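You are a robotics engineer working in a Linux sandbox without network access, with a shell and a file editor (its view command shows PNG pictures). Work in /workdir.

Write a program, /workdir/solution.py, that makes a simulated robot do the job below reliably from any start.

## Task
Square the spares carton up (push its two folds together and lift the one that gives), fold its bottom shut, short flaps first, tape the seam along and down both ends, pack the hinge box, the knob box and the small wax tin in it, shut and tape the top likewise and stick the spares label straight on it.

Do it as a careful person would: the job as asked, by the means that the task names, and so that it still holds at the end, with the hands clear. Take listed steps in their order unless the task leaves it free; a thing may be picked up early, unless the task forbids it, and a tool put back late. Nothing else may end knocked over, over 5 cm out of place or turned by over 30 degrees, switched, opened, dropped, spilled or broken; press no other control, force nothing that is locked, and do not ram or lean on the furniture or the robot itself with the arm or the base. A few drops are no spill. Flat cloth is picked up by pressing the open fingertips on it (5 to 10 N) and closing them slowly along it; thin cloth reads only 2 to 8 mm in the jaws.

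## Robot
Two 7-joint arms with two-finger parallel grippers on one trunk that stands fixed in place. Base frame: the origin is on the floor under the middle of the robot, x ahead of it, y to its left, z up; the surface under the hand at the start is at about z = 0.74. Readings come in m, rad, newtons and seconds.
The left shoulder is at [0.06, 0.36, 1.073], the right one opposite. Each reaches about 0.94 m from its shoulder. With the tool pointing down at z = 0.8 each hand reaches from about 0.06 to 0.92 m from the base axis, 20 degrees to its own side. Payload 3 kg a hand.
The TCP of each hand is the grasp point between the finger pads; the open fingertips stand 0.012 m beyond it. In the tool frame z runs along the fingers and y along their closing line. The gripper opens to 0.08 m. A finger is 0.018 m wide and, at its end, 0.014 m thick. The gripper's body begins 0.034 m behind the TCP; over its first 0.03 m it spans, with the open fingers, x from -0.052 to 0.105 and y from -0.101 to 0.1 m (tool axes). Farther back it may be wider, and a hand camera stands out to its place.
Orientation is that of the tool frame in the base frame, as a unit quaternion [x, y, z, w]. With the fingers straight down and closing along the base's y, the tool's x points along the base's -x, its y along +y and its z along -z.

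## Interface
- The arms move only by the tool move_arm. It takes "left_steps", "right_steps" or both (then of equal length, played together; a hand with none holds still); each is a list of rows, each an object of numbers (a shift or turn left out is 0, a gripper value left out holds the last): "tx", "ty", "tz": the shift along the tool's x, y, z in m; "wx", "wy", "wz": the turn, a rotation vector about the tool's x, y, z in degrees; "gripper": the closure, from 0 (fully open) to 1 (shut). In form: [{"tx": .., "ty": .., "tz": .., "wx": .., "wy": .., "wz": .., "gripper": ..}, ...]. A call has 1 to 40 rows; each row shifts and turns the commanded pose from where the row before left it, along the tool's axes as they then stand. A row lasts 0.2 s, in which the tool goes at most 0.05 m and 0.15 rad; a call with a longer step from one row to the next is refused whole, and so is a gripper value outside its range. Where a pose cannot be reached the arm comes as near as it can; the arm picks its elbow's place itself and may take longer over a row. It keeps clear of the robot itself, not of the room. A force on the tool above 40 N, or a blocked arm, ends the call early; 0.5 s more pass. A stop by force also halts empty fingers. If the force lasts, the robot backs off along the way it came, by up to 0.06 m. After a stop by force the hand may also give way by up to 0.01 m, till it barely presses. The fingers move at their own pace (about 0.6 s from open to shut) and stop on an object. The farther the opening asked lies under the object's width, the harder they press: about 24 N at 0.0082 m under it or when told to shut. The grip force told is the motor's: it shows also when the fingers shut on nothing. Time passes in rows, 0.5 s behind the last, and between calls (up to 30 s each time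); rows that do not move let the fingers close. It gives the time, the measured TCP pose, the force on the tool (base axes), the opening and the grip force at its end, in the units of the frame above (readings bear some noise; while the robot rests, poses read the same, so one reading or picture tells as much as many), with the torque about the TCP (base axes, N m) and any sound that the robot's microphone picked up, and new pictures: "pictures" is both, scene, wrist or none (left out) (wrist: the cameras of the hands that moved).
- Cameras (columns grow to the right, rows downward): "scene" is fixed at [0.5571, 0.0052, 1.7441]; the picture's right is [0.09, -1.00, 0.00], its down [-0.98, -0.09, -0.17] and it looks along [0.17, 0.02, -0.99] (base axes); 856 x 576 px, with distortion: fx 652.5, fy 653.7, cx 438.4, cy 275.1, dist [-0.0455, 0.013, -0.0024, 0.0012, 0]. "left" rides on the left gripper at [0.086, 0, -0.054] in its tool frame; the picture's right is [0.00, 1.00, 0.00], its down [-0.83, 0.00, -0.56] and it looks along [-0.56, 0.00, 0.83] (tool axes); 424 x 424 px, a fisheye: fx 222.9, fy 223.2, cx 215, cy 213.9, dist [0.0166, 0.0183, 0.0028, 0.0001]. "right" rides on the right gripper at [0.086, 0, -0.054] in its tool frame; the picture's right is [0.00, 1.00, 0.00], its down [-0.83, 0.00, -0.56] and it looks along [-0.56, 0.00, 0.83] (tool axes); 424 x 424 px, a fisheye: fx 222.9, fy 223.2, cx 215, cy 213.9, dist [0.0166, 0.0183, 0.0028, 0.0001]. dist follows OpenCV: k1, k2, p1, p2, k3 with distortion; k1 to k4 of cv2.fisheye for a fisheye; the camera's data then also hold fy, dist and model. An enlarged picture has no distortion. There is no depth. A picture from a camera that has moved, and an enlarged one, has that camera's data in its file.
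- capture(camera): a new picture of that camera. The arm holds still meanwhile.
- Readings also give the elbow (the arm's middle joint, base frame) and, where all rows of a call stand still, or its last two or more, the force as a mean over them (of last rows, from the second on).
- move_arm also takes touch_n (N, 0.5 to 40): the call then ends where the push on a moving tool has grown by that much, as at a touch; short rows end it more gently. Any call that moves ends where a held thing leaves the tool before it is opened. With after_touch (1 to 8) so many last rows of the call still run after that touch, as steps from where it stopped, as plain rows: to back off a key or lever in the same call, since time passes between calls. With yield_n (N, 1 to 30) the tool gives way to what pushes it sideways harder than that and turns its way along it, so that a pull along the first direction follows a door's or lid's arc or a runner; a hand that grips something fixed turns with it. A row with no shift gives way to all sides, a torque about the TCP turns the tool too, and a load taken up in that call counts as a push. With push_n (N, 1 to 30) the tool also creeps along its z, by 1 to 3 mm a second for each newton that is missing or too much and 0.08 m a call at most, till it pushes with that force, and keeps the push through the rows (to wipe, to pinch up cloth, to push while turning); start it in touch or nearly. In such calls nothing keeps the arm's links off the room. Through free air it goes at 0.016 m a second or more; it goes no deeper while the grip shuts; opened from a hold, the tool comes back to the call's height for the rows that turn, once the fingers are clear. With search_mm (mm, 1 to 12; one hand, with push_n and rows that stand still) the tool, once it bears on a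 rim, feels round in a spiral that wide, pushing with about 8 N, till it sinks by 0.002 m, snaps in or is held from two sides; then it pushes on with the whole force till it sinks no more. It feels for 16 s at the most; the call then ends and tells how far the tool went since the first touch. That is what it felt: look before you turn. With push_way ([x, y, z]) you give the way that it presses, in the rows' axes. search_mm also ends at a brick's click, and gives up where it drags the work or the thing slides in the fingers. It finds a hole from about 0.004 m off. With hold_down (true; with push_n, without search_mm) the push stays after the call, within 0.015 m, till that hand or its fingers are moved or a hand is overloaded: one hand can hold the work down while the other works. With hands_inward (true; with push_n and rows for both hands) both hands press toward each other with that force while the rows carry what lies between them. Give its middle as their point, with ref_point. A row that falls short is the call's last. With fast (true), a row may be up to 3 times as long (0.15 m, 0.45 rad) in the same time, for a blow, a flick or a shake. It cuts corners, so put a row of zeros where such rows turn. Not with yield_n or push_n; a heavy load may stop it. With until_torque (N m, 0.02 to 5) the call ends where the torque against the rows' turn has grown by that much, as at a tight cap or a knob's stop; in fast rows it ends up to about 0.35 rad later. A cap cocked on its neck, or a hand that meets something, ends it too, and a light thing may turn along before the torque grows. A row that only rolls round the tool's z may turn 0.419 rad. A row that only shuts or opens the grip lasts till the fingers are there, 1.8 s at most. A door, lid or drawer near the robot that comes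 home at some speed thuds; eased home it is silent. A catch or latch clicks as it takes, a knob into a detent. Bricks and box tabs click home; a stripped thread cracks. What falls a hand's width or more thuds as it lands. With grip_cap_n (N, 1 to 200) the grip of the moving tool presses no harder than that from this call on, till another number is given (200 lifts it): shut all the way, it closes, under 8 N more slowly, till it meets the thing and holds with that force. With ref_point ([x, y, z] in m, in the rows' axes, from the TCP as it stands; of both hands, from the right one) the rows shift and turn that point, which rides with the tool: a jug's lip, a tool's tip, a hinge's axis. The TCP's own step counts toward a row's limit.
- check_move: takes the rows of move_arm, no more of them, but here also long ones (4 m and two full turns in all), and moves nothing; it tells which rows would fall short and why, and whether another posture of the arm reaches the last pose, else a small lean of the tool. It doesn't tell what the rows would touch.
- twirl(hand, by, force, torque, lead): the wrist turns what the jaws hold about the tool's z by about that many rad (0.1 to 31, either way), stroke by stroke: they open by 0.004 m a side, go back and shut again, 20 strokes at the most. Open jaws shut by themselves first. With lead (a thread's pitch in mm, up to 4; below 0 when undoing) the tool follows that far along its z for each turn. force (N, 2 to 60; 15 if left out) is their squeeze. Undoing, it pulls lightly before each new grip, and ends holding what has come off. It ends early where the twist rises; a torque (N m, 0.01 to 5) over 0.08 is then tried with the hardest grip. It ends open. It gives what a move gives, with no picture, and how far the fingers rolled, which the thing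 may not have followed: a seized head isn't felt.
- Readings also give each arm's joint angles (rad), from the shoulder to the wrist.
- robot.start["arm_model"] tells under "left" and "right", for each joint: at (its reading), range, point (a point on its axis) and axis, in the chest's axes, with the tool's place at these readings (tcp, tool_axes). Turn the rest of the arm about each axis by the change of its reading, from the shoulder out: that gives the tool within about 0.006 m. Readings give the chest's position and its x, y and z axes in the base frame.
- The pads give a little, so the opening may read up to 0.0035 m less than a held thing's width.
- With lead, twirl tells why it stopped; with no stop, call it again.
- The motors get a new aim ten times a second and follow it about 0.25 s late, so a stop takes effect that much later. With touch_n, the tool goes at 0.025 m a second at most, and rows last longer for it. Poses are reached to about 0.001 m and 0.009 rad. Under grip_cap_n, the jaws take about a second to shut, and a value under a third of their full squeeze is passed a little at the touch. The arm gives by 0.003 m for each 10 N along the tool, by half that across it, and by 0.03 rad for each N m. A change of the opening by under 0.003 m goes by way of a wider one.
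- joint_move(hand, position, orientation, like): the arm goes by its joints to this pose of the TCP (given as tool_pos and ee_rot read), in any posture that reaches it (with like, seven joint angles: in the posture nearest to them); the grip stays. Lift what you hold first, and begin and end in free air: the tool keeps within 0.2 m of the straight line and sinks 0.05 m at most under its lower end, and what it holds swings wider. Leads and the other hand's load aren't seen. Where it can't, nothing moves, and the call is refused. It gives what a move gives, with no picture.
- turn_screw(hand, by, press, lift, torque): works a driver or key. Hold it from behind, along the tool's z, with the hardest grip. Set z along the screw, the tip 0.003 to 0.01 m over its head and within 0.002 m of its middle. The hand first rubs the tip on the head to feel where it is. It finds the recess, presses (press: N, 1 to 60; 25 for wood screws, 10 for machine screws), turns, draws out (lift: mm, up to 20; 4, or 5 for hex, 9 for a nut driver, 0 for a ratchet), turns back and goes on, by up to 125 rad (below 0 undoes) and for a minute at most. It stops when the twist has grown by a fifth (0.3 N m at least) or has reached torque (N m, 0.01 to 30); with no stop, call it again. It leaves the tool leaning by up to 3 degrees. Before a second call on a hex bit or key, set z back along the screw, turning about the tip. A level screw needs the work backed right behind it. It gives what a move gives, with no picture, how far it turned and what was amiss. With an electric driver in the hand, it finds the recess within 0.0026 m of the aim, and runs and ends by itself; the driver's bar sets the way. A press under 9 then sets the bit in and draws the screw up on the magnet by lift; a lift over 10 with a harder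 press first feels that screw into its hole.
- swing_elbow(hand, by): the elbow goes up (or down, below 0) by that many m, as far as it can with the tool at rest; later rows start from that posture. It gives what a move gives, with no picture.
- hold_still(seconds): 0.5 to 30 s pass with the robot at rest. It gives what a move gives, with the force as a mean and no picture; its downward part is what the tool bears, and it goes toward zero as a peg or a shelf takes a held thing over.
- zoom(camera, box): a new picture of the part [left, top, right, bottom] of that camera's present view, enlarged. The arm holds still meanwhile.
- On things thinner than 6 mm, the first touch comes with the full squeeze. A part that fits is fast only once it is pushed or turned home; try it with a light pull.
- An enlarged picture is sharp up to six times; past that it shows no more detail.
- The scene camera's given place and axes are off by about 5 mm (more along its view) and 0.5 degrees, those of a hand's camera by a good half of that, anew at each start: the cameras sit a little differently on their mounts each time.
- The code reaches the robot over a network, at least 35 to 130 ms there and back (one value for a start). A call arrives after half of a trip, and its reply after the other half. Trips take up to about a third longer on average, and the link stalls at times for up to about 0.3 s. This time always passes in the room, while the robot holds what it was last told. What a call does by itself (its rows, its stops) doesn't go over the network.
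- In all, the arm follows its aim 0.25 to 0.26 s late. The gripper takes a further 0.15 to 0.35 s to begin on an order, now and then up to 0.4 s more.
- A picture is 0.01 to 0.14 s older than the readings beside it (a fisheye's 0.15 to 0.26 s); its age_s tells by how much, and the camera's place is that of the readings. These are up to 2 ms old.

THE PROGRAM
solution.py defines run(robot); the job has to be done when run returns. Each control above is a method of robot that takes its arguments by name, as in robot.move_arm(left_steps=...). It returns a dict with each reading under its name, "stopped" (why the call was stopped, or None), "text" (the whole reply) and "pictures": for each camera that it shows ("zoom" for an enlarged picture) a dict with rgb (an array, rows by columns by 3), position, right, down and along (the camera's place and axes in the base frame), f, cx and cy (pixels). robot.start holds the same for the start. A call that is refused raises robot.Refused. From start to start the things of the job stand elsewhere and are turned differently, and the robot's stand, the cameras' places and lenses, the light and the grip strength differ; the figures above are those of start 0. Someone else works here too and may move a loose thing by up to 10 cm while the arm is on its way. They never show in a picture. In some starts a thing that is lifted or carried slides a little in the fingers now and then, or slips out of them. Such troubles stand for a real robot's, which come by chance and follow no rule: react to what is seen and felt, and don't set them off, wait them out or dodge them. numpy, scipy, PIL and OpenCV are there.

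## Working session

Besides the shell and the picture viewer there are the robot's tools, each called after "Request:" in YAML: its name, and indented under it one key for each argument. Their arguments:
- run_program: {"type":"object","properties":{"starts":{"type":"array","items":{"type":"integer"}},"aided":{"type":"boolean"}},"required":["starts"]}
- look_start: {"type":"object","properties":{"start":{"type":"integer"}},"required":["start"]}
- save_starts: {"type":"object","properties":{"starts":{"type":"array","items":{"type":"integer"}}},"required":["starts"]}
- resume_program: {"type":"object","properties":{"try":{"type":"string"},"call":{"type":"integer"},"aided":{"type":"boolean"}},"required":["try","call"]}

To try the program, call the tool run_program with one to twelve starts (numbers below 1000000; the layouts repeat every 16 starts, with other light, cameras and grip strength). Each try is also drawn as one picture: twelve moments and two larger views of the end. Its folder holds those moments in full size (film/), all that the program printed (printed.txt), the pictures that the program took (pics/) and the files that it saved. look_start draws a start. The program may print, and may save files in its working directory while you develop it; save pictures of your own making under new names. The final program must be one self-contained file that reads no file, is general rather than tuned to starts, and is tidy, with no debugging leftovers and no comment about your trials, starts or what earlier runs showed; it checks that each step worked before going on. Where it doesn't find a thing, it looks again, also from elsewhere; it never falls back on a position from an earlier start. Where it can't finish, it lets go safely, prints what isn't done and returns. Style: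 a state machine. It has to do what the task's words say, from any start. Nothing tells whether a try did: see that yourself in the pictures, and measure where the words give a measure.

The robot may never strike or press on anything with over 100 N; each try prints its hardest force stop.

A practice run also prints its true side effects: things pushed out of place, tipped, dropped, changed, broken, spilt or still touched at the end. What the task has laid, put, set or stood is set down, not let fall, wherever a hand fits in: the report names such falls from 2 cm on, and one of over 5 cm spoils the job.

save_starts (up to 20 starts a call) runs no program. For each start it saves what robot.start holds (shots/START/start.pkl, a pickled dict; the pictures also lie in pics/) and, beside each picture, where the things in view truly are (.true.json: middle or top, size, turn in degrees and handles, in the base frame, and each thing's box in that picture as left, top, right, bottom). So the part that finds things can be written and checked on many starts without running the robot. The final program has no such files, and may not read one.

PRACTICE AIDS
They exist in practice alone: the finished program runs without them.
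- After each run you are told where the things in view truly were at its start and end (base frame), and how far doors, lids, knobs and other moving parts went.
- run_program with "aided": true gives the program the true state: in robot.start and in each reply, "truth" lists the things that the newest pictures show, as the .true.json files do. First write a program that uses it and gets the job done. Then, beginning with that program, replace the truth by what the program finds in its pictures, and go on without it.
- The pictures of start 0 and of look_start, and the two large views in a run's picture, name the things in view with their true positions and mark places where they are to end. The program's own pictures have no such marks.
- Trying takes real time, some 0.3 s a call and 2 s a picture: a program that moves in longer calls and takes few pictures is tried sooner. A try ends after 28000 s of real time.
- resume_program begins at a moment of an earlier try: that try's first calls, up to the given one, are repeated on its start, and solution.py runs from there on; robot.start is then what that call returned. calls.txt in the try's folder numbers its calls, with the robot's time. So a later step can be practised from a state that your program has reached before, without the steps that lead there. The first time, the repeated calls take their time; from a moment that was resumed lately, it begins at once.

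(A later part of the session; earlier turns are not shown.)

```bash
cd /workdir; for r in 219 213 208; do echo == $r; grep "^  P \|SETBACK\|STATE tape" runs/041_start$r/log.txt | sed 's/ \+/ /g; s/ in\[.*gun/ gun/; s/\[ /[/g; s/ \]/]/g' | cut -c1-150; done
```

```text
== 219
SETBACK fold_back_flap: Setback('the arm stopped in row 2 (right hand): the held thing left the tool; the commanded pose is now the measured one')
STATE tape_seam after call 87 t209 inverted
 P (0.135, -0.053, 92) at [135.6 -0.9 -53.4] F[0.4 0.1 -0.1] w21.8 g25 | gun[0.829 -0.043 1.01] y-178 t90
 P (0.127, -0.053, 92) at [127.5 1.4 -53.7] F[0.8 0.1 -0.1] w21.8 g25 | 
 P (0.125, -0.053, 92) at [126.1 -0.2 -52.8] F[1.4 -1. 0.4] w22.0 g25 | 
 P (0.123, -0.053, 92) at [125.6 -0.1 -52.7] F[3. -0.5 -0.5] w22.0 g25 | 
 P (0.121, -0.053, 92) at [124.6 -0.8 -52.4] F[4.2 -0.5 -0.1] w22.0 g25 rip | 
 P (0.119, -0.053, 92) at [123.2 -0.3 -52.3] F[4.5 -0.9 1.2] w22.0 g24 | 
 P (0.116, -0.053, 92) at [120.4 -0.5 -53.3] F[5.3 -0.2 0.1] w22.4 g25 | gun[0.813 -0.044 1.012] y19 t90
 P (0.116, -0.045, 92) at [119.9 -0.8 -44.2] F[4. -0.1 -0.7] w22.8 g25 | 
 P (0.116, -0.03, 92) at [119.5 -0.7 -30.1] F[4. 0.3 -0.2] w22.8 g25 rip | 
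 P (0.116, -0.015, 92) at [118.8 -0.5 -14.9] F[3.3 0. 0.5] w22.8 g25 | 
 P (0.116, -0.001, 92) at [118.1 -0.4 0.] F[2.8 0.1 1.] w22.8 g25 | 
 P (np.float64(0.1149), np.float64(0.003), 92) at [115.6 -0.6 4.] F[1.5 -1.1 1.6] w22.8 g24 | 
 P (np.float64(0.112), np.float64(0.0059), 92) at [113.7 -0.5 7.1] F[3.4 0.4 1.1] w22.8 g25 | 
 P (np.float64(0.108), np.float64(0.007), 92) at [111.4 -0.3 9.7] F[3.9 0. 3.9] w22.8 g25 rip | 
 P (0.1, 0.007, 92) at [97.3 0.4 11.3] F[0.8 -0.2 7.5] w21.9 g25 | 
 P (0.08, 0.007, 88) at [77.6 -0.3 11.5] F[0.4 0.5 7.3] w21.9 g25 rip | 
 P (0.06, 0.007, 85) at [58.3 0.4 11.6] F[1.2 -0.6 8.4] w21.9 g25 rip | gun[0.736 -0.043 1.08] y2 t90
 P (-0.02, 0.005, 55) at [-20.3 -1.4 7.9] F[-0.3 0.7 5.5] w22.6 g25 rip, rip | 
 P (-0.1, 0.002, 22) at [-101.9 -0.7 4.4] F[0.5 0.6 1.5] w22.6 g25 rip, rip | 
 P (-0.112, 0.002, 22) at [-113.3 -0.2 4.8] F[-0.9 -0.2 3.2] w22.4 g25 | 
 P (-0.12, 0, 22) at [-123.1 -0.2 0.5] F[0.7 0.3 0.2] w21.9 g25 rip | 
 P (-0.124, -0.007, 22) at [-124. -0.3 -7.8] F[-0.6 0.1 0.3] w21.9 g25 | 
 P (-0.121, -0.016, 22) at [-122.9 0.4 -17.3] F[-3.1 -0.2 1.] w21.9 g25 rip | 
 P (-0.117, -0.02, 22) at [-120.1 1. -22.5] F[-5.4 0.4 1.1] w22.2 g26 rip | 
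 P (-0.117, -0.035, 22) at [-119. 1.5 -37.7] F[-5.8 0.8 0.5] w22.5 g25 rip | 
 P (-0.117, -0.053, 22) at [-118.7 1.1 -55.9] F[-4.8 0.1 0.4] w22.5 g25 | bbf90 rbf90 lbf90 fbf90 lw88 gun[0.408 -0.042 0.969] y-2 t89
 P (-0.118, -0.053, 32) at [-118.3 0.7 -53.9] F[-1.9 -0.5 -0.5] w22.6 g25 | 
 P (-0.118, -0.053, 40) at [-117.9 1.1 -53.4] F[-1. -0.1 0.8] w22.6 g25 | 
 P (-0.118, -0.053, 50) at [-118.2 -1. -51.] F[-3.4 1.3 0.3] w22.6 g25 snap | 
SETBACK tape_seam: Setback('the left hand fell short of its aim')
STATE tape_seam after call 286 t652 upright
 P (0.135, -0.053, 92) at [135.2 -1. -52.8] F[-0.5 -0.4 -0.7] w21.9 g25 | rtf90 btf90 ftf90 ltf90 lw88 gun[0.834 -0.05 0.931] y179 t90
 P (0.127, -0.053, 92) at [128.1 0.6 -53.1] F[-0.2 -1.1 0.] w21.9 g26 | 
 P (0.125, -0.053, 92) at [125.7 0.1 -53.2] F[1.3 -0.2 -1.] w22.1 g25 | 
 P (0.123, -0.053, 92) at [125.2 0.8 -53.2] F[2.9 0.7 -0.3] w22.1 g25 | 
 P (0.121, -0.053, 92) at [124.9 0.6 -52.9] F[4.6 0.7 -1.5] w22.1 g25 rip | 
 P (0.119, -0.053, 92) at [122.8 0.6 -53.4] F[4.8 0.8 0.] w22.1 g25 | 
 P (0.116, -0.053, 92) at [119.9 0.3 -52.5] F[3.8 0.5 -0.5] w22.4 g25 | rtf90 btf90 ftf90 ltf90 lw88 gun[0.817 -0.05 0.933] y30 t90
 P (0.116, -0.045, 92) at [119.3 0.2 -44.9] F[3.6 -0.6 -0.7] w22.4 g25 snap, rip | 
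 P (0.116, -0.03, 92) at [119.3 -0.2 -29.6] F[4.5 0.4 -0.3] w22.4 g25 | 
 P (0.116, -0.015, 92) at [119.6 -0.5 -15.1] F[4.3 -0.1 -0.7] w22.4 g25 rip | 
 P (0.116, -0.001, 92) at [118.9 0.2 -1.3] F[3.5 -0.3 0.] w22.4 g25 | 
 P (np.float64(0.1149), np.float64(0.003), 92) at [116.8 0.3 3.7] F[3.5 0.4 2.5] w22.4 g25 | 
 P (np.float64(0.112), np.float64(0.0059), 92) at [114.5 0.3 6.] F[2. 0.4 1.4] w22.4 g25 rip | 
 P (np.float64(0.108), np.float64(0.007), 92) at [112.9 -0.2 8.4] F[5.2 -1. 2.] w22.4 g25 | 
 P (0.1, 0.007, 92) at [105.8 0.4 8.3] F[5.1 0.4 2.1] w23.4 g25 | 
 P (0.08, 0.007, 88) at [84.9 0.2 8.4] F[5.8 1. 2.2] w25.9 g26 | 
 P (0.06, 0.007, 85) at [61.3 2.1 13.] F[1.7 1.1 11.1] w26.9 g25 | rtf90 btf90 ftf90 ltf90 lw88 gun[0.75 -0.049 1.006] y1 t90
 P (-0.02, 0.005, 55) at [-21.4 -0.2 6.6] F[1.2 -0.8 4.7] w23.1 g25 rip, rip | 
 P (-0.1, 0.002, 22) at [-101.3 2.2 3.8] F[0.7 0.3 3.] w22.7 g25 rip, rip, rip | 
 P (-0.112, 0.002, 22) at [-112.6 1.7 4.] F[-0.3 0.7 3.5] w22.7 g25 | 
 P (-0.12, 0, 22) at [-119. 1.1 3.5] F[0.1 -0.2 6.] w22.7 g25 | 
 P (-0.124, -0.007, 22) at [-124.2 1.7 -2.] F[-3.2 -0.1 8.2] w23.1 g25 | 
 P (-0.121, -0.016, 22) at [-119.8 1.8 -10.5] F[-0.4 0.6 6.5] w24.4 g25 | 
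 P (-0.117, -0.02, 22) at [-116. 1.9 -14.1] F[-1. 0.4 6.9] w25.0 g25 | 
 P (-0.117, -0.035, 22) at [-116.1 1.8 -28.4] F[-0.7 0.2 8.5] w26.6 g25 | 
 P (-0.117, -0.053, 22) at [-114.9 0.7 -45.2] F[0.6 0.6 8.5] w29.2 g25 rip | btf90 rtf90 ltf90 ftf90 lw88 gun[0.415 -0.051 0.909] y0 t90
 P (-0.118, -0.053, 32) at [-114.4 1.4 -45.8] F[0.2 0.3 8.7] w30.2 g26 | 
 P (-0.118, -0.053, 40) at [-112.7 0.7 -45.7] F[0.1 -0.3 9.9] w31.6 g25 rip | 
 P (-0.118, -0.053, 50) at [-108.7 0.2 -42.5] F[-0.9 -0.2 14.5] w32.5 g25 rip | 
 P (-0.12069999999999999, -0.053, 56) at [-109.1 0.3 -41.5] F[-1.6 -1.1 18.6] w33.6 g25 | 
 P (-0.1234, -0.053, 62) at [-109. -0.8 -39.8] F[-0.4 -2.7 21.4] w34.9 g25 rip | 
SETBACK tape_seam: Setback('the arm stopped in row 4 (right hand): the force on the tool passed its limit at 44 N (the readings are from after the sto
== 213
SETBACK clear_space: Setback('the hinge box is out of reach')
STATE tape_seam after call 140 t335 inverted
 P (0.135, -0.053, 92) at [134.3 0.3 -53.5] F[-0.6 0.5 0.1] w21.9 g39 | lbf90 bbf90 fbf90 rbf90 lw88 gun[0.829 0.004 1.011] y171 t90
 P (0.127, -0.053, 92) at [127.4 -0.4 -52.8] F[-0.4 -0.2 0.2] w21.9 g39 | 
 P (0.125, -0.053, 92) at [125.3 -0. -53.4] F[0.5 -0.4 -0.2] w21.9 g39 | 
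 P (0.123, -0.053, 92) at [125.3 -1.1 -54.1] F[2.4 0.2 0.3] w21.9 g38 | 
 P (0.121, -0.053, 92) at [124.8 -0.4 -53.8] F[4.3 -0.8 0.9] w21.9 g39 | 
 P (0.119, -0.053, 92) at [124.3 -0.2 -53.6] F[6.5 -0.7 -0.1] w21.9 g40 | 
 P (0.116, -0.053, 92) at [122.2 0. -53.5] F[6. -0.4 0.1] w22.2 g39 | lbf90 bbf90 fbf90 rbf90 lw88 gun[0.813 0.003 1.013] y38 t91
 P (0.116, -0.045, 92) at [121.4 -0.4 -45.4] F[5.9 -0.1 0.2] w22.3 g39 rip | 
 P (0.116, -0.03, 92) at [121.3 -1.6 -30.6] F[4.9 0.8 0.1] w22.3 g39 rip | 
 P (0.116, -0.015, 92) at [121.3 0. -15.8] F[4.2 0. -0.2] w22.3 g40 rip | 
 P (0.116, -0.001, 92) at [119. -0.8 0.5] F[3.4 -0.2 1.7] w22.3 g39 rip | 
 P (np.float64(0.1149), np.float64(0.003), 92) at [116.8 -0. 3.6] F[2.7 -0.1 3.9] w22.3 g39 | 
 P (np.float64(0.112), np.float64(0.0059), 92) at [115.6 -0.3 5.6] F[4.4 -0.5 0.6] w22.3 g39 | 
 P (np.float64(0.108), np.float64(0.007), 92) at [111.4 -0.5 9.7] F[3.8 -0.5 5.5] w22.3 g39 | 
 P (0.1, 0.007, 92) at [98.4 0.1 10.6] F[0.9 0.1 6.9] w21.8 g39 | 
 P (0.08, 0.007, 88) at [76.8 -0.6 10.6] F[0.9 0.2 8.1] w21.8 g39 rip | 
 P (0.06, 0.007, 85) at [58.4 -1. 10.4] F[1.6 0.2 8.1] w21.8 g39 rip | lbf90 bbf90 fbf90 rbf90 lw88 gun[0.737 0.003 1.08] y5 t90
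 P (-0.02, 0.005, 55) at [-18.9 -1.1 9.2] F[-0.2 0.2 8.4] w21.9 g39 rip, rip | 
 P (-0.1, 0.002, 22) at [-100.4 -1.5 5.3] F[0. 0.4 4.] w22.2 g39 rip, rip | 
 P (-0.112, 0.002, 22) at [-112.6 -2.3 5.] F[-0.2 0.4 5.6] w22.2 g40 | 
 P (-0.12, 0, 22) at [-123.8 -2.5 -3.2] F[-3.4 0.1 0.8] w21.8 g39 rip | 
 P (-0.124, -0.007, 22) at [-127.3 -2.2 -9.1] F[0.2 -0.7 0.7] w21.8 g39 | 
 P (-0.121, -0.016, 22) at [-123.8 1.5 -18.9] F[-5. 0.8 -0.1] w21.8 g39 | 
 P (-0.117, -0.02, 22) at [-121.9 1.7 -24.2] F[-7.9 0.5 0.6] w22.0 g39 rip | 
 P (-0.117, -0.035, 22) at [-120.8 2.3 -39.1] F[-7.2 -0.2 -0.4] w22.0 g39 | 
 P (-0.117, -0.053, 22) at [-120.7 1.7 -55.7] F[-8.1 0.3 1.4] w22.0 g39 rip | bbf90 rbf90 lbf90 fbf90 lw88 gun[0.407 0.01 0.971] y-1 t90
 P (-0.118, -0.053, 32) at [-120.1 0.8 -55.5] F[-4.1 1.3 0.4] w22.0 g39 | 
 P (-0.118, -0.053, 40) at [-120. 1.5 -53.8] F[-3. 0.7 -0.8] w22.0 g39 | 
 P (-0.118, -0.053, 50) at [-121.7 1. -53.3] F[-5.8 0.7 1.5] w22.0 g39 snap | 
SETBACK tape_seam: Setback('the left hand fell short of its aim')
SETBACK spread_back_flap: Setback('the arm stopped in row 10 (right hand): the force on the tool passed its limit at 40 N (the readings are from after
SETBACK spread_back_flap: Setback('the arm stopped in row 9 (right hand): the force on the tool passed its limit at 40 N (the readings are from after 
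== 208
STATE tape_seam after call 117 t270 inverted
 P (0.135, -0.053, 92) at [134.6 -1. -53.] F[-0.6 0.4 1.] w21.9 g24 | gun[0.828 0.034 1.011] y177 t90
 P (0.127, -0.053, 92) at [127. 1.2 -52.] F[0.5 -0.2 -0.5] w21.9 g24 | 
 P (0.125, -0.053, 92) at [126.4 -0.2 -54.2] F[2. -0.3 0.5] w21.9 g24 | 
 P (0.123, -0.053, 92) at [126. -0.6 -54.3] F[4.5 0.2 -0.3] w21.9 g24 | 
 P (0.121, -0.053, 92) at [124.4 -0.7 -53.9] F[3.5 0.2 -0.1] w22.2 g24 | 
 P (0.119, -0.053, 92) at [122.5 -0.7 -54.3] F[3.7 -1. 0.6] w22.2 g24 | 
 P (0.116, -0.053, 92) at [120. -1.2 -54.7] F[3.5 0.6 -0.5] w22.6 g24 | gun[0.812 0.034 1.01] y3 t90
 P (0.116, -0.045, 92) at [118.9 -1.2 -46.2] F[3.9 0.2 -0.2] w22.8 g24 rip | 
 P (0.116, -0.03, 92) at [118.7 -1. -31.2] F[4.8 -0.3 0.3] w22.8 g23 rip | 
 P (0.116, -0.015, 92) at [118.4 -0.7 -16.1] F[4. -0.6 0.7] w22.9 g24 rip | 
 P (0.116, -0.001, 92) at [118.3 -0.5 -1.4] F[3.8 0.1 0.3] w22.9 g23 | 
 P (np.float64(0.1149), np.float64(0.003), 92) at [116.1 -0.5 3.3] F[2.4 0.1 2.] w22.9 g24 | 
 P (np.float64(0.112), np.float64(0.0059), 92) at [114. 0.3 5.8] F[3.1 -0.7 2.3] w22.9 g24 rip | 
 P (np.float64(0.108), np.float64(0.007), 92) at [111.1 -0.8 7.3] F[5. 0.4 2.8] w22.7 g24 | 
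 P (0.1, 0.007, 92) at [104.1 -0.8 7.2] F[4.6 0.8 2.9] w23.8 g24 | 
 P (0.08, 0.007, 88) at [84.7 -0.8 7.] F[5.6 -0.1 1.4] w25.8 g24 | 
 P (0.06, 0.007, 85) at [64.3 -0.1 10.8] F[3.5 -0.3 7.1] w27.8 g24 | gun[0.746 0.035 1.085] y1 t90
 P (-0.02, 0.005, 55) at [-19.4 0.1 5.4] F[-0.9 1. 6.4] w23.1 g24 rip, rip | 
 P (-0.1, 0.002, 22) at [-100.2 -0.1 2.7] F[-0.4 -0.3 3.9] w23.0 g24 rip, rip | 
 P (-0.112, 0.002, 22) at [-112.5 -0.6 2.5] F[-0.7 -1.1 4.5] w23.0 g23 | 
 P (-0.12, 0, 22) at [-119.5 -0.5 2.2] F[-2.6 -0.2 6.4] w23.0 g24 rip | 
 P (-0.124, -0.007, 22) at [-124.1 -0.6 -2.8] F[-6.1 0.1 7.7] w23.2 g24 | 
 P (-0.121, -0.016, 22) at [-119.3 -0.7 -10.8] F[-0.8 0.1 7.] w24.2 g24 | 
 P (-0.117, -0.02, 22) at [-115.4 -0.8 -15.4] F[-0.6 0. 7.4] w25.0 g24 | 
 P (-0.117, -0.035, 22) at [-114.2 -0.6 -29.5] F[-0.6 0.4 8.] w26.8 g24 | 
 P (-0.117, -0.053, 22) at [-113.9 -0.2 -45.8] F[0.3 0.4 8.5] w29.3 g24 rip | gun[0.407 0.035 0.987] y0 t90
 P (-0.118, -0.053, 32) at [-112.4 -0.4 -45.1] F[-1.5 0.3 9.7] w30.3 g24 | 
 P (-0.118, -0.053, 40) at [-111.1 -1.2 -44.2] F[-0.9 -0.1 12.4] w31.0 g24 rip | 
 P (-0.118, -0.053, 50) at [-107.7 -2.1 -42.6] F[-1.5 -1.1 15.] w32.9 g24 rip | 
 P (-0.12069999999999999, -0.053, 56) at [-109.2 -0.7 -42.4] F[-1.4 -1.9 17.6] w34.4 g24 | 
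 P (-0.1234, -0.053, 62) at [-116.7 -2. -45.3] F[-10.7 -7.6 31.8] w38.1 g24 | 
SETBACK tape_seam: Setback('the arm stopped in row 3 (right hand): the force on the tool passed its limit at 47 N (the readings are from after the sto
SETBACK spread_back_flap: Setback('the arm stopped in row 10 (right hand): the force on the tool passed its limit at 40 N (the readings are from after
SETBACK spread_back_flap: Setback('the arm stopped in row 9 (right hand): the force on the tool passed its limit at 40 N (the readings are from after 
```

```bash
cd /workdir; ls runs/041_start213/pics | tail -22 | tr '\n' ' '; ls runs/041_start213/film; cat dev/v9.py; cat dev/mt.py
```

```text
248_scene.json 248_scene.png 265_left.json 265_left.png 265_right.json 265_right.png 271_left.json 271_left.png 271_right.json 271_right.png 274_left.json 274_left.png 274_right.json 274_right.png 279_left.json 279_left.png 279_right.json 279_right.png 281_left.json 281_left.png 281_right.json 281_right.png 00_0s.png
01_41s.png
02_77s.png
03_125s.png
04_179s.png
05_261s.png
06_304s.png
07_321s.png
08_376s.png
09_423s.png
10_488s.png
11_547s.png
from v7 import *
ims=[]
for run,k in (('036_start213',151),('036_start205',142)):
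    S=shots(run); n=max(j for j in S if j<=k); V=S[n][0]
    for r in map(ast.literal_eval,open(f'/workdir/runs/{run}/states.txt')):
        if r[0]>=k:
            c=dict((a[1],b) for a,b in r[2][1])['carton']; c=Carton(c[1],0,0,0).adjusted(c[2]); break
    for v in V[:1]:
        p=v.pixels(carry(c.frame,[[0,0,c.top]]))[0].astype(int)
        ims.append(cv2.resize(v.picture['rgb'][max(p[1]-90,0):max(p[1]-90,0)+180,p[0]-105:p[0]+105],None,fx=3,fy=3,interpolation=cv2.INTER_CUBIC))
save(ims,2)
import sys,glob,os
from PIL import Image,ImageDraw
# mt.py cols width globs...
cols,w=int(sys.argv[1]),int(sys.argv[2]); fs=[f for g in sys.argv[3:] for f in sorted(glob.glob('/workdir/'+g)) if not os.path.basename(f).startswith('000') or '000' in g]
ims=[Image.open(f).convert('RGB') for f in fs]
ims=[i.resize((w,int(i.height*w/i.width)),Image.LANCZOS) for i in ims]
rows=[ims[i:i+cols] for i in range(0,len(ims),cols)]
W=Image.new('RGB',(w*min(cols,len(ims)),sum(max(i.height for i in r) for r in rows))); y=k=0
for r in rows:
    for j,i in enumerate(r):
        ImageDraw.Draw(i).text((3,3),fs[k].split('/')[3][-8:]+' '+os.path.basename(fs[k])[:-4],fill=(255,255,0)); k+=1; W.paste(i,(j*w,y))
    y+=max(i.height for i in r)
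W.save('/workdir/pics/m.png'); print(len(fs),W.size)
```

```bash
cd /workdir; python3 dev/mt.py 2 560 'runs/041_start213/pics/265_*.png' 'runs/041_start213/pics/274_*.png'; python3 dev/lg.py 041_start213 226 237 | cut -c1-150
```

```text
4 (1120, 1120)
226 t491 grip<release:837<set_down:844 R[.66 -.411 .77] f[0. -.9 0.] w37.7
227 t493 set_down:846<put_gun_back R[.659 -.412 .86] f[0. .6 -.4] w37.7
228 t497 views<inspect L[.552 .156 1.176] f[.3 .5 -.3] w31.7 R[.552 -.145 1.176] f[.2 -.6 -.6] w37.7
230 t500 lift_elbow:240<inspect JM [.2 -.4 0. 2.2 .7 1. -1.2] -> [.1 -.3 .2 2.2 .5 .9 -1.]
fit shaded card [.64 .004 .584 88.131 85.399 86.54 90.413 83.424] score .68 from [.638 .005 -.849]
fit shaded card [.64 .003 .598 87.886 80.707 46.845 80.957 80.241] score .63 from [.638 .005 -.849]
fit shaded card [.64 .004 .574 88.143 85.426 86.554 90.41 83.423] score .68 from [.64 .004 .584]
fit shaded card [.64 .003 .623 87.864 80.672 47.075 80.954 80.207] score .63 from [.64 .004 .584]
231 t503 views<ends_look L[.77 .086 1.048] f[0. .1 -.6] w31.7 R[.452 -.073 1.05] f[.2 .8 -.7] w37.7 [left hand out of reach, approached as far as the 
SETBACK tape_seam: Setback('the left hand fell short of its aim')
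232 t505 let_go L[.768 .087 1.069] f[0. -.4 .6] w31.7
233 t506 let_go R[.453 -.073 1.07] f[.2 -.3 -.7] w37.7
STATE take_stock after call 233 t506 inverted
234 t510 views<table_views<find:749 L[.613 .261 1.127] f[-.5 .1 -.6] w31.7 R[.61 -.261 1.127] f[-.4 .4 -1.4] w37.7
fit red [.65 -.376 80.172 .74] score .88 from [.651 -.372 78.83]
fit green [.824 .447 84.429 .74] score .93 from [.82 .448 83.766]
fit blue [.694 .325 -.478 .74] score .97 from [.695 .324 -.592]
fit yellow [.696 .445 7.1 .74] score .61 from [.695 .448 7.23]
fit yellow [.696 .449 7.547 .74] score 1.00 from [.695 .448 7.23]
236 t514 views<inspect:773<take_stock:1369 L[.552 .154 1.175] f[.4 .6 .7] w31.7 R[.554 -.146 1.176] f[-.5 .1 .7] w37.7
fit shaded card [.64 .003 .526 88.062 85.273 86.784 90.887 81.211] score .70 from [.64 .004 .584]
fit shaded card [.64 .002 .87 87.712 51.107 -12.137 83.476 80.291] score .51 from [.64 .004 .584]
fit shaded card [.64 .003 .607 87.797 79.283 50.783 81.582 82.971] score .63 from [.64 .004 .584]
fit shaded card [.64 .003 .528 88.059 85.592 87.352 90.437 83.629] score .69 from [.64 .004 .584]
fit shaded card [.64 .003 .52 88.067 85.275 86.788 90.886 81.224] score .70 from [.64 .004 0.]
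fit shaded card [.639 .002 .798 87.492 -2.461 -.341 2.692 -.777] score .75 from [.64 .004 .584]
fit shaded card [.64 .003 .526 88.062 85.273 86.784 90.887 81.211] score .70 from [.64 .004 .584]
fit shaded card [.64 .003 .538 88.03 85.228 86.803 90.895 81.274] score .71 from [.639 .002 .798]
fit shaded card [.64 .003 .872 87.688 50.879 -11.685 83.417 81.29] score .49 from [.639 .002 .798]
fit shaded card [.64 .003 .555 87.929 61.91 50.829 87.432 83.127] score .62 from [.639 .002 .798]
fit shaded card [.64 .003 .549 88.033 85.591 87.39 90.433 83.642] score .69 from [.639 .002 .798]
fit shaded card [.64 .003 .538 88.03 85.228 86.803 90.895 81.274] score .71 from [.639 .002 .798]
fit shaded card [.64 .003 .538 88.03 85.228 86.803 90.895 81.274] score .71 from [.639 .002 .798]
fit shaded card [.64 .003 .538 88.03 85.228 86.803 90.895 81.274] score .71 from [.639 .002 .798]
fit shaded card [.639 .002 .805 87.516 -2.461 -.335 2.669 -.78] score .75 from [.639 .002 .798]
fit shaded card [.64 .003 .538 88.03 85.228 86.803 90.895 81.274] score .71 from [.639 .002 .798]
STATE spread_back_flap after call 237 t515 upright
```

View /workdir/pics/m.png

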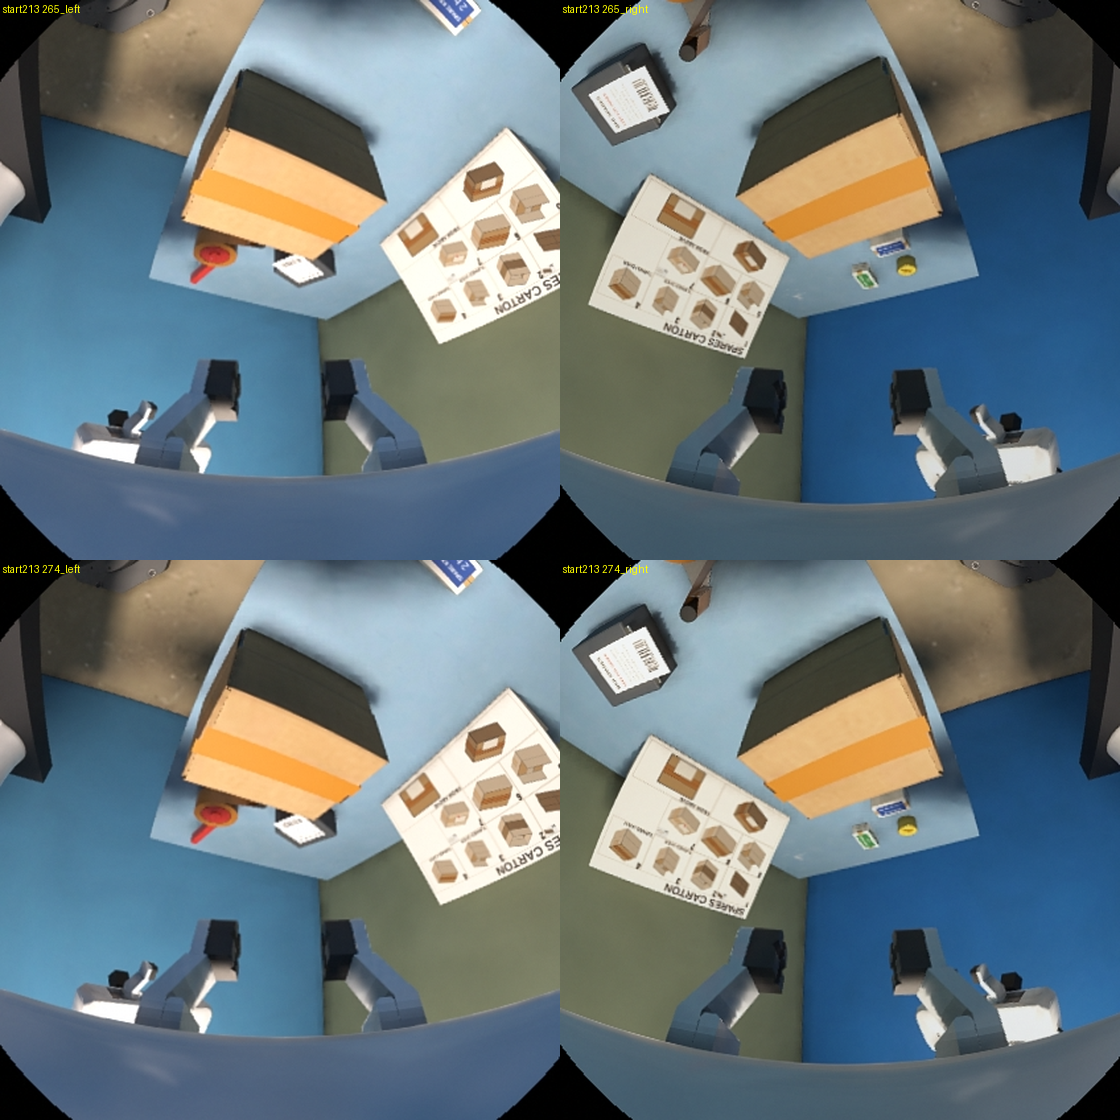

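```bash
cd /workdir; python3 dev/lg.py 041_start213 7 52 | grep -v "fit \(card\|red\|white\|shaded\|blue\|yellow\)\|lift_elbow" | cut -c1-120 | head -34; cat dev/v5.py dev/v7.py | head -50
```

```text
7 t20 stand_by:947 L[.55 .372 1.1] f[-.7 .9 -.2] w80.0 R[.55 -.287 1.099] f[.2 .8 -.5] w80.0
8 t23 views<close_in:762<pick_up:816 L[.702 .302 .894] f[-1.1 -1. .3] w80.0
10 t26 pick_up:818 L[.7 .308 .805] f[.6 -.4 .4] w73.9
11 t28 pick_up:819 L[.702 .309 .772] f[0. .5 -.1] w73.9
12 t30 grip<pick_up:821 L[.702 .309 .772] f[-.5 .4 .2] w51.7 g39
13 t32 pick_up:826 L[.702 .307 .832] f[.5 -1.4 -1.3] w51.7
14 t33 set_down:842 L[.696 .325 .797] f[0. .3 -1.8] w51.7
15 t35 set_down:843 L[.695 .324 .772] f[-1.2 0. .3] w51.7 TOUCH 3 (
16 t36 grip<release:837<set_down:844 L[.695 .324 .772] f[-.4 -.3 -.3] w67.9
17 t38 set_down:846 L[.694 .324 .862] f[.5 1.2 -.8] w67.9
STATE clear_space after call 17 t38
18 t41 stand_by:947 L[.551 .373 1.101] f[0. -.1 .4] w67.9 R[.55 -.287 1.1] f[.4 .6 .3] w80.0
19 t47 views<close_in:762<pull_nearer:894 L[.82 .164 .868] f[.1 -.2 .4] w79.5
fit green [.897 .145 66.992 .74] score .96 from [.899 .143 69.89]
21 t50 pull_nearer:899 L[.901 .144 .8] f[-.4 .2 -.1] w.0
22 t52 press<pull_nearer:900 L[.901 .144 .785] f[-.7 .9 2.9] w.0
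23 t53 rest<press<pull_nearer:900 L[.901 .144 .785] f[-.7 -.2 3.5] w.0
24 t53 press<pull_nearer:900 L[.901 .144 .785] f[-1.7 1.3 5.] w.0 g30
25 t56 pull_nearer:901 L[.842 .159 .781] f[.3 .4 .4] w.0
26 t58 pull_nearer:902 L[.802 .168 .845] f[-.1 .3 -.4] w.0
STATE clear_space after call 26 t58
27 t63 stand_by:947 L[.55 .375 1.101] f[.6 -.1 -.7] w.0 R[.549 -.286 1.1] f[-.1 -.2 .7] w80.0
28 t67 views<close_in:762<pick_up:816 L[.817 .164 .883] f[.6 -.4 -.1] w79.9
fit green [.882 .146 65.616 .74] score .97 from [.882 .145 60.]
SETBACK clear_space: Setback('the hinge box is out of reach')
30 t71 let_go L[.816 .162 1.071] f[0. -.1 -.7] w79.9
31 t72 let_go R[.549 -.286 1.1] f[.9 -.7 .2] w80.0
STATE take_stock after call 31 t72
32 t76 views<table_views<find:749 L[.609 .26 1.126] f[-.7 1.4 -.1] w79.9 R[.609 -.261 1.127] f[-.2 -.6 -.8] w80.0
fit green [.884 .146 65.652 .74] score .89 from [.882 .146 65.616]
34 t80 views<inspect:773<sees_tube:1017 L[.614 .136 1.175] f[0. .4 -.9] w79.9 R[.614 -.166 1.176] f[-.1 .2 .5] w80.0
36 t85 views<inspect:773<sees_tube:1017 L[.559 .086 1.175] f[-.1 -.4 0.] w79.9 R[.558 -.115 1.175] f[-.9 .6 .2] w80.0
39 t92 views<table_views<find:749 L[.609 .259 1.13] f[-.6 -.2 -.6] w79.9 R[.61 -.261 1.128] f[-.1 .4 -.8] w80.0
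STATE clear_space after call 40 t93
from v1 import *
import re,ast,pickle,os
def shots(run):
    """{call: (views, truth)} of a run"""
    d=f'/workdir/runs/{run}'; rows=[ast.literal_eval(l) for l in open(d+'/states.txt')]
    M=dict(dict((a[1],b) for a,b in rows[-1][2][1])['mounts'][1] and [(a[1],np.array(b[1])) for a,b in dict((a[1],b) for a,b in rows[-1][2][1])['mounts'][1]])
    calls=[(int(m[1]),dict(zip(re.findall(r' ([LR])\[',l),map(float,re.findall(r' w(-?[\d.]+)',l))))) for l in open(d+'/log.txt') if (m:=re.match(r'  (\d+) t\d+ rest:\d+<views',l))]
    fs=sorted({os.path.basename(f)[:-4] for f in glob.glob(d+'/pics/*.png')},key=lambda f:(int(f.split('_')[0]),f)); ks=sorted({int(f.split('_')[0]) for f in fs})[1:]
    T=dict(pickle.load(open(d+'/truth.pkl','rb'))) if os.path.exists(d+'/truth.pkl') else {}
    return {n:([load(f'{d}/pics/{f}',M,w[f.split('_')[1][0].upper()]/1000) for f in fs if int(f.split('_')[0])==k and 'scene' not in f and f.split('_')[1][0].upper() in w],{t['name'].replace('spares carton ',''):t for t in T.get(n,[])}) for (n,w),k in zip(calls,ks)}
from v6 import *
def parts(T,c):
    k='top' if c.posture=='upright' else 'bottom'; out={}
    F=c.frame; Fi=np.linalg.inv(F)
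    for w in('front','back'):
        t=T.get(f'{w} {k} flap')
        if t:
            p=carry(Fi,t['pivot']); s=np.sign(p[1]); out['F' if s<0 else 'B']=(t['now'],p[1],p[1]-s*.08*sin(t['now']),p[0])
    for w in('left','right'):
        t=T.get(f'{w} {k} flap')
        if t: p=carry(Fi,t['pivot']); out['N' if p[0]<0 else 'X']=(t['now'],p[0])
    return out
if __name__=='__main__':
  for run in sys.argv[2:]:
    rows={r[0]:r[1] for r in map(ast.literal_eval,open(f'/workdir/runs/{run}/states.txt'))}
    T=dict(pickle.load(open(f'/workdir/runs/{run}/truth.pkl','rb')))
    for r in map(ast.literal_eval,open(f'/workdir/runs/{run}/states.txt')):
        if r[1]!=sys.argv[1]: continue
        c=dict((a[1],b) for a,b in r[2][1])['carton']; c=Carton(c[1],0,0,0).adjusted(c[2])
        n=max(k for k in T if k<=r[0]); t={t['name'].replace('spares carton ',''):t for t in T[n]}; P=parts(t,c)
        o=f'{run[-3:]}:{r[0]} {c.posture[:3]} shear {c.shear:.1f}/{t.get("left wall",{}).get("now")} yaw {c.yaw:.1f}/{t.get("inside",{}).get("yaw")}'
        if 'F' in P: o+=f' front {c.front:.1f}/{P["F"][0]} hinge {1000*(P["F"][1]+.08175):.1f} edge {1000*(P["F"][2]+.08175-.08*sin(c.front)):.1f}'
        if 'B' in P: o+=f' back {c.back:.1f}/{P["B"][0]} hinge {1000*(P["B"][1]-.08175):.1f}'
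        for k,e,s in(('N',c.ends[0],-1),('X',c.ends[1],1)):
            if k in P: o+=f' {k} {e:.0f}/{P[k][0]:.0f} {1000*(P[k][1]-s*.11175):.1f}'
        print(o)
```

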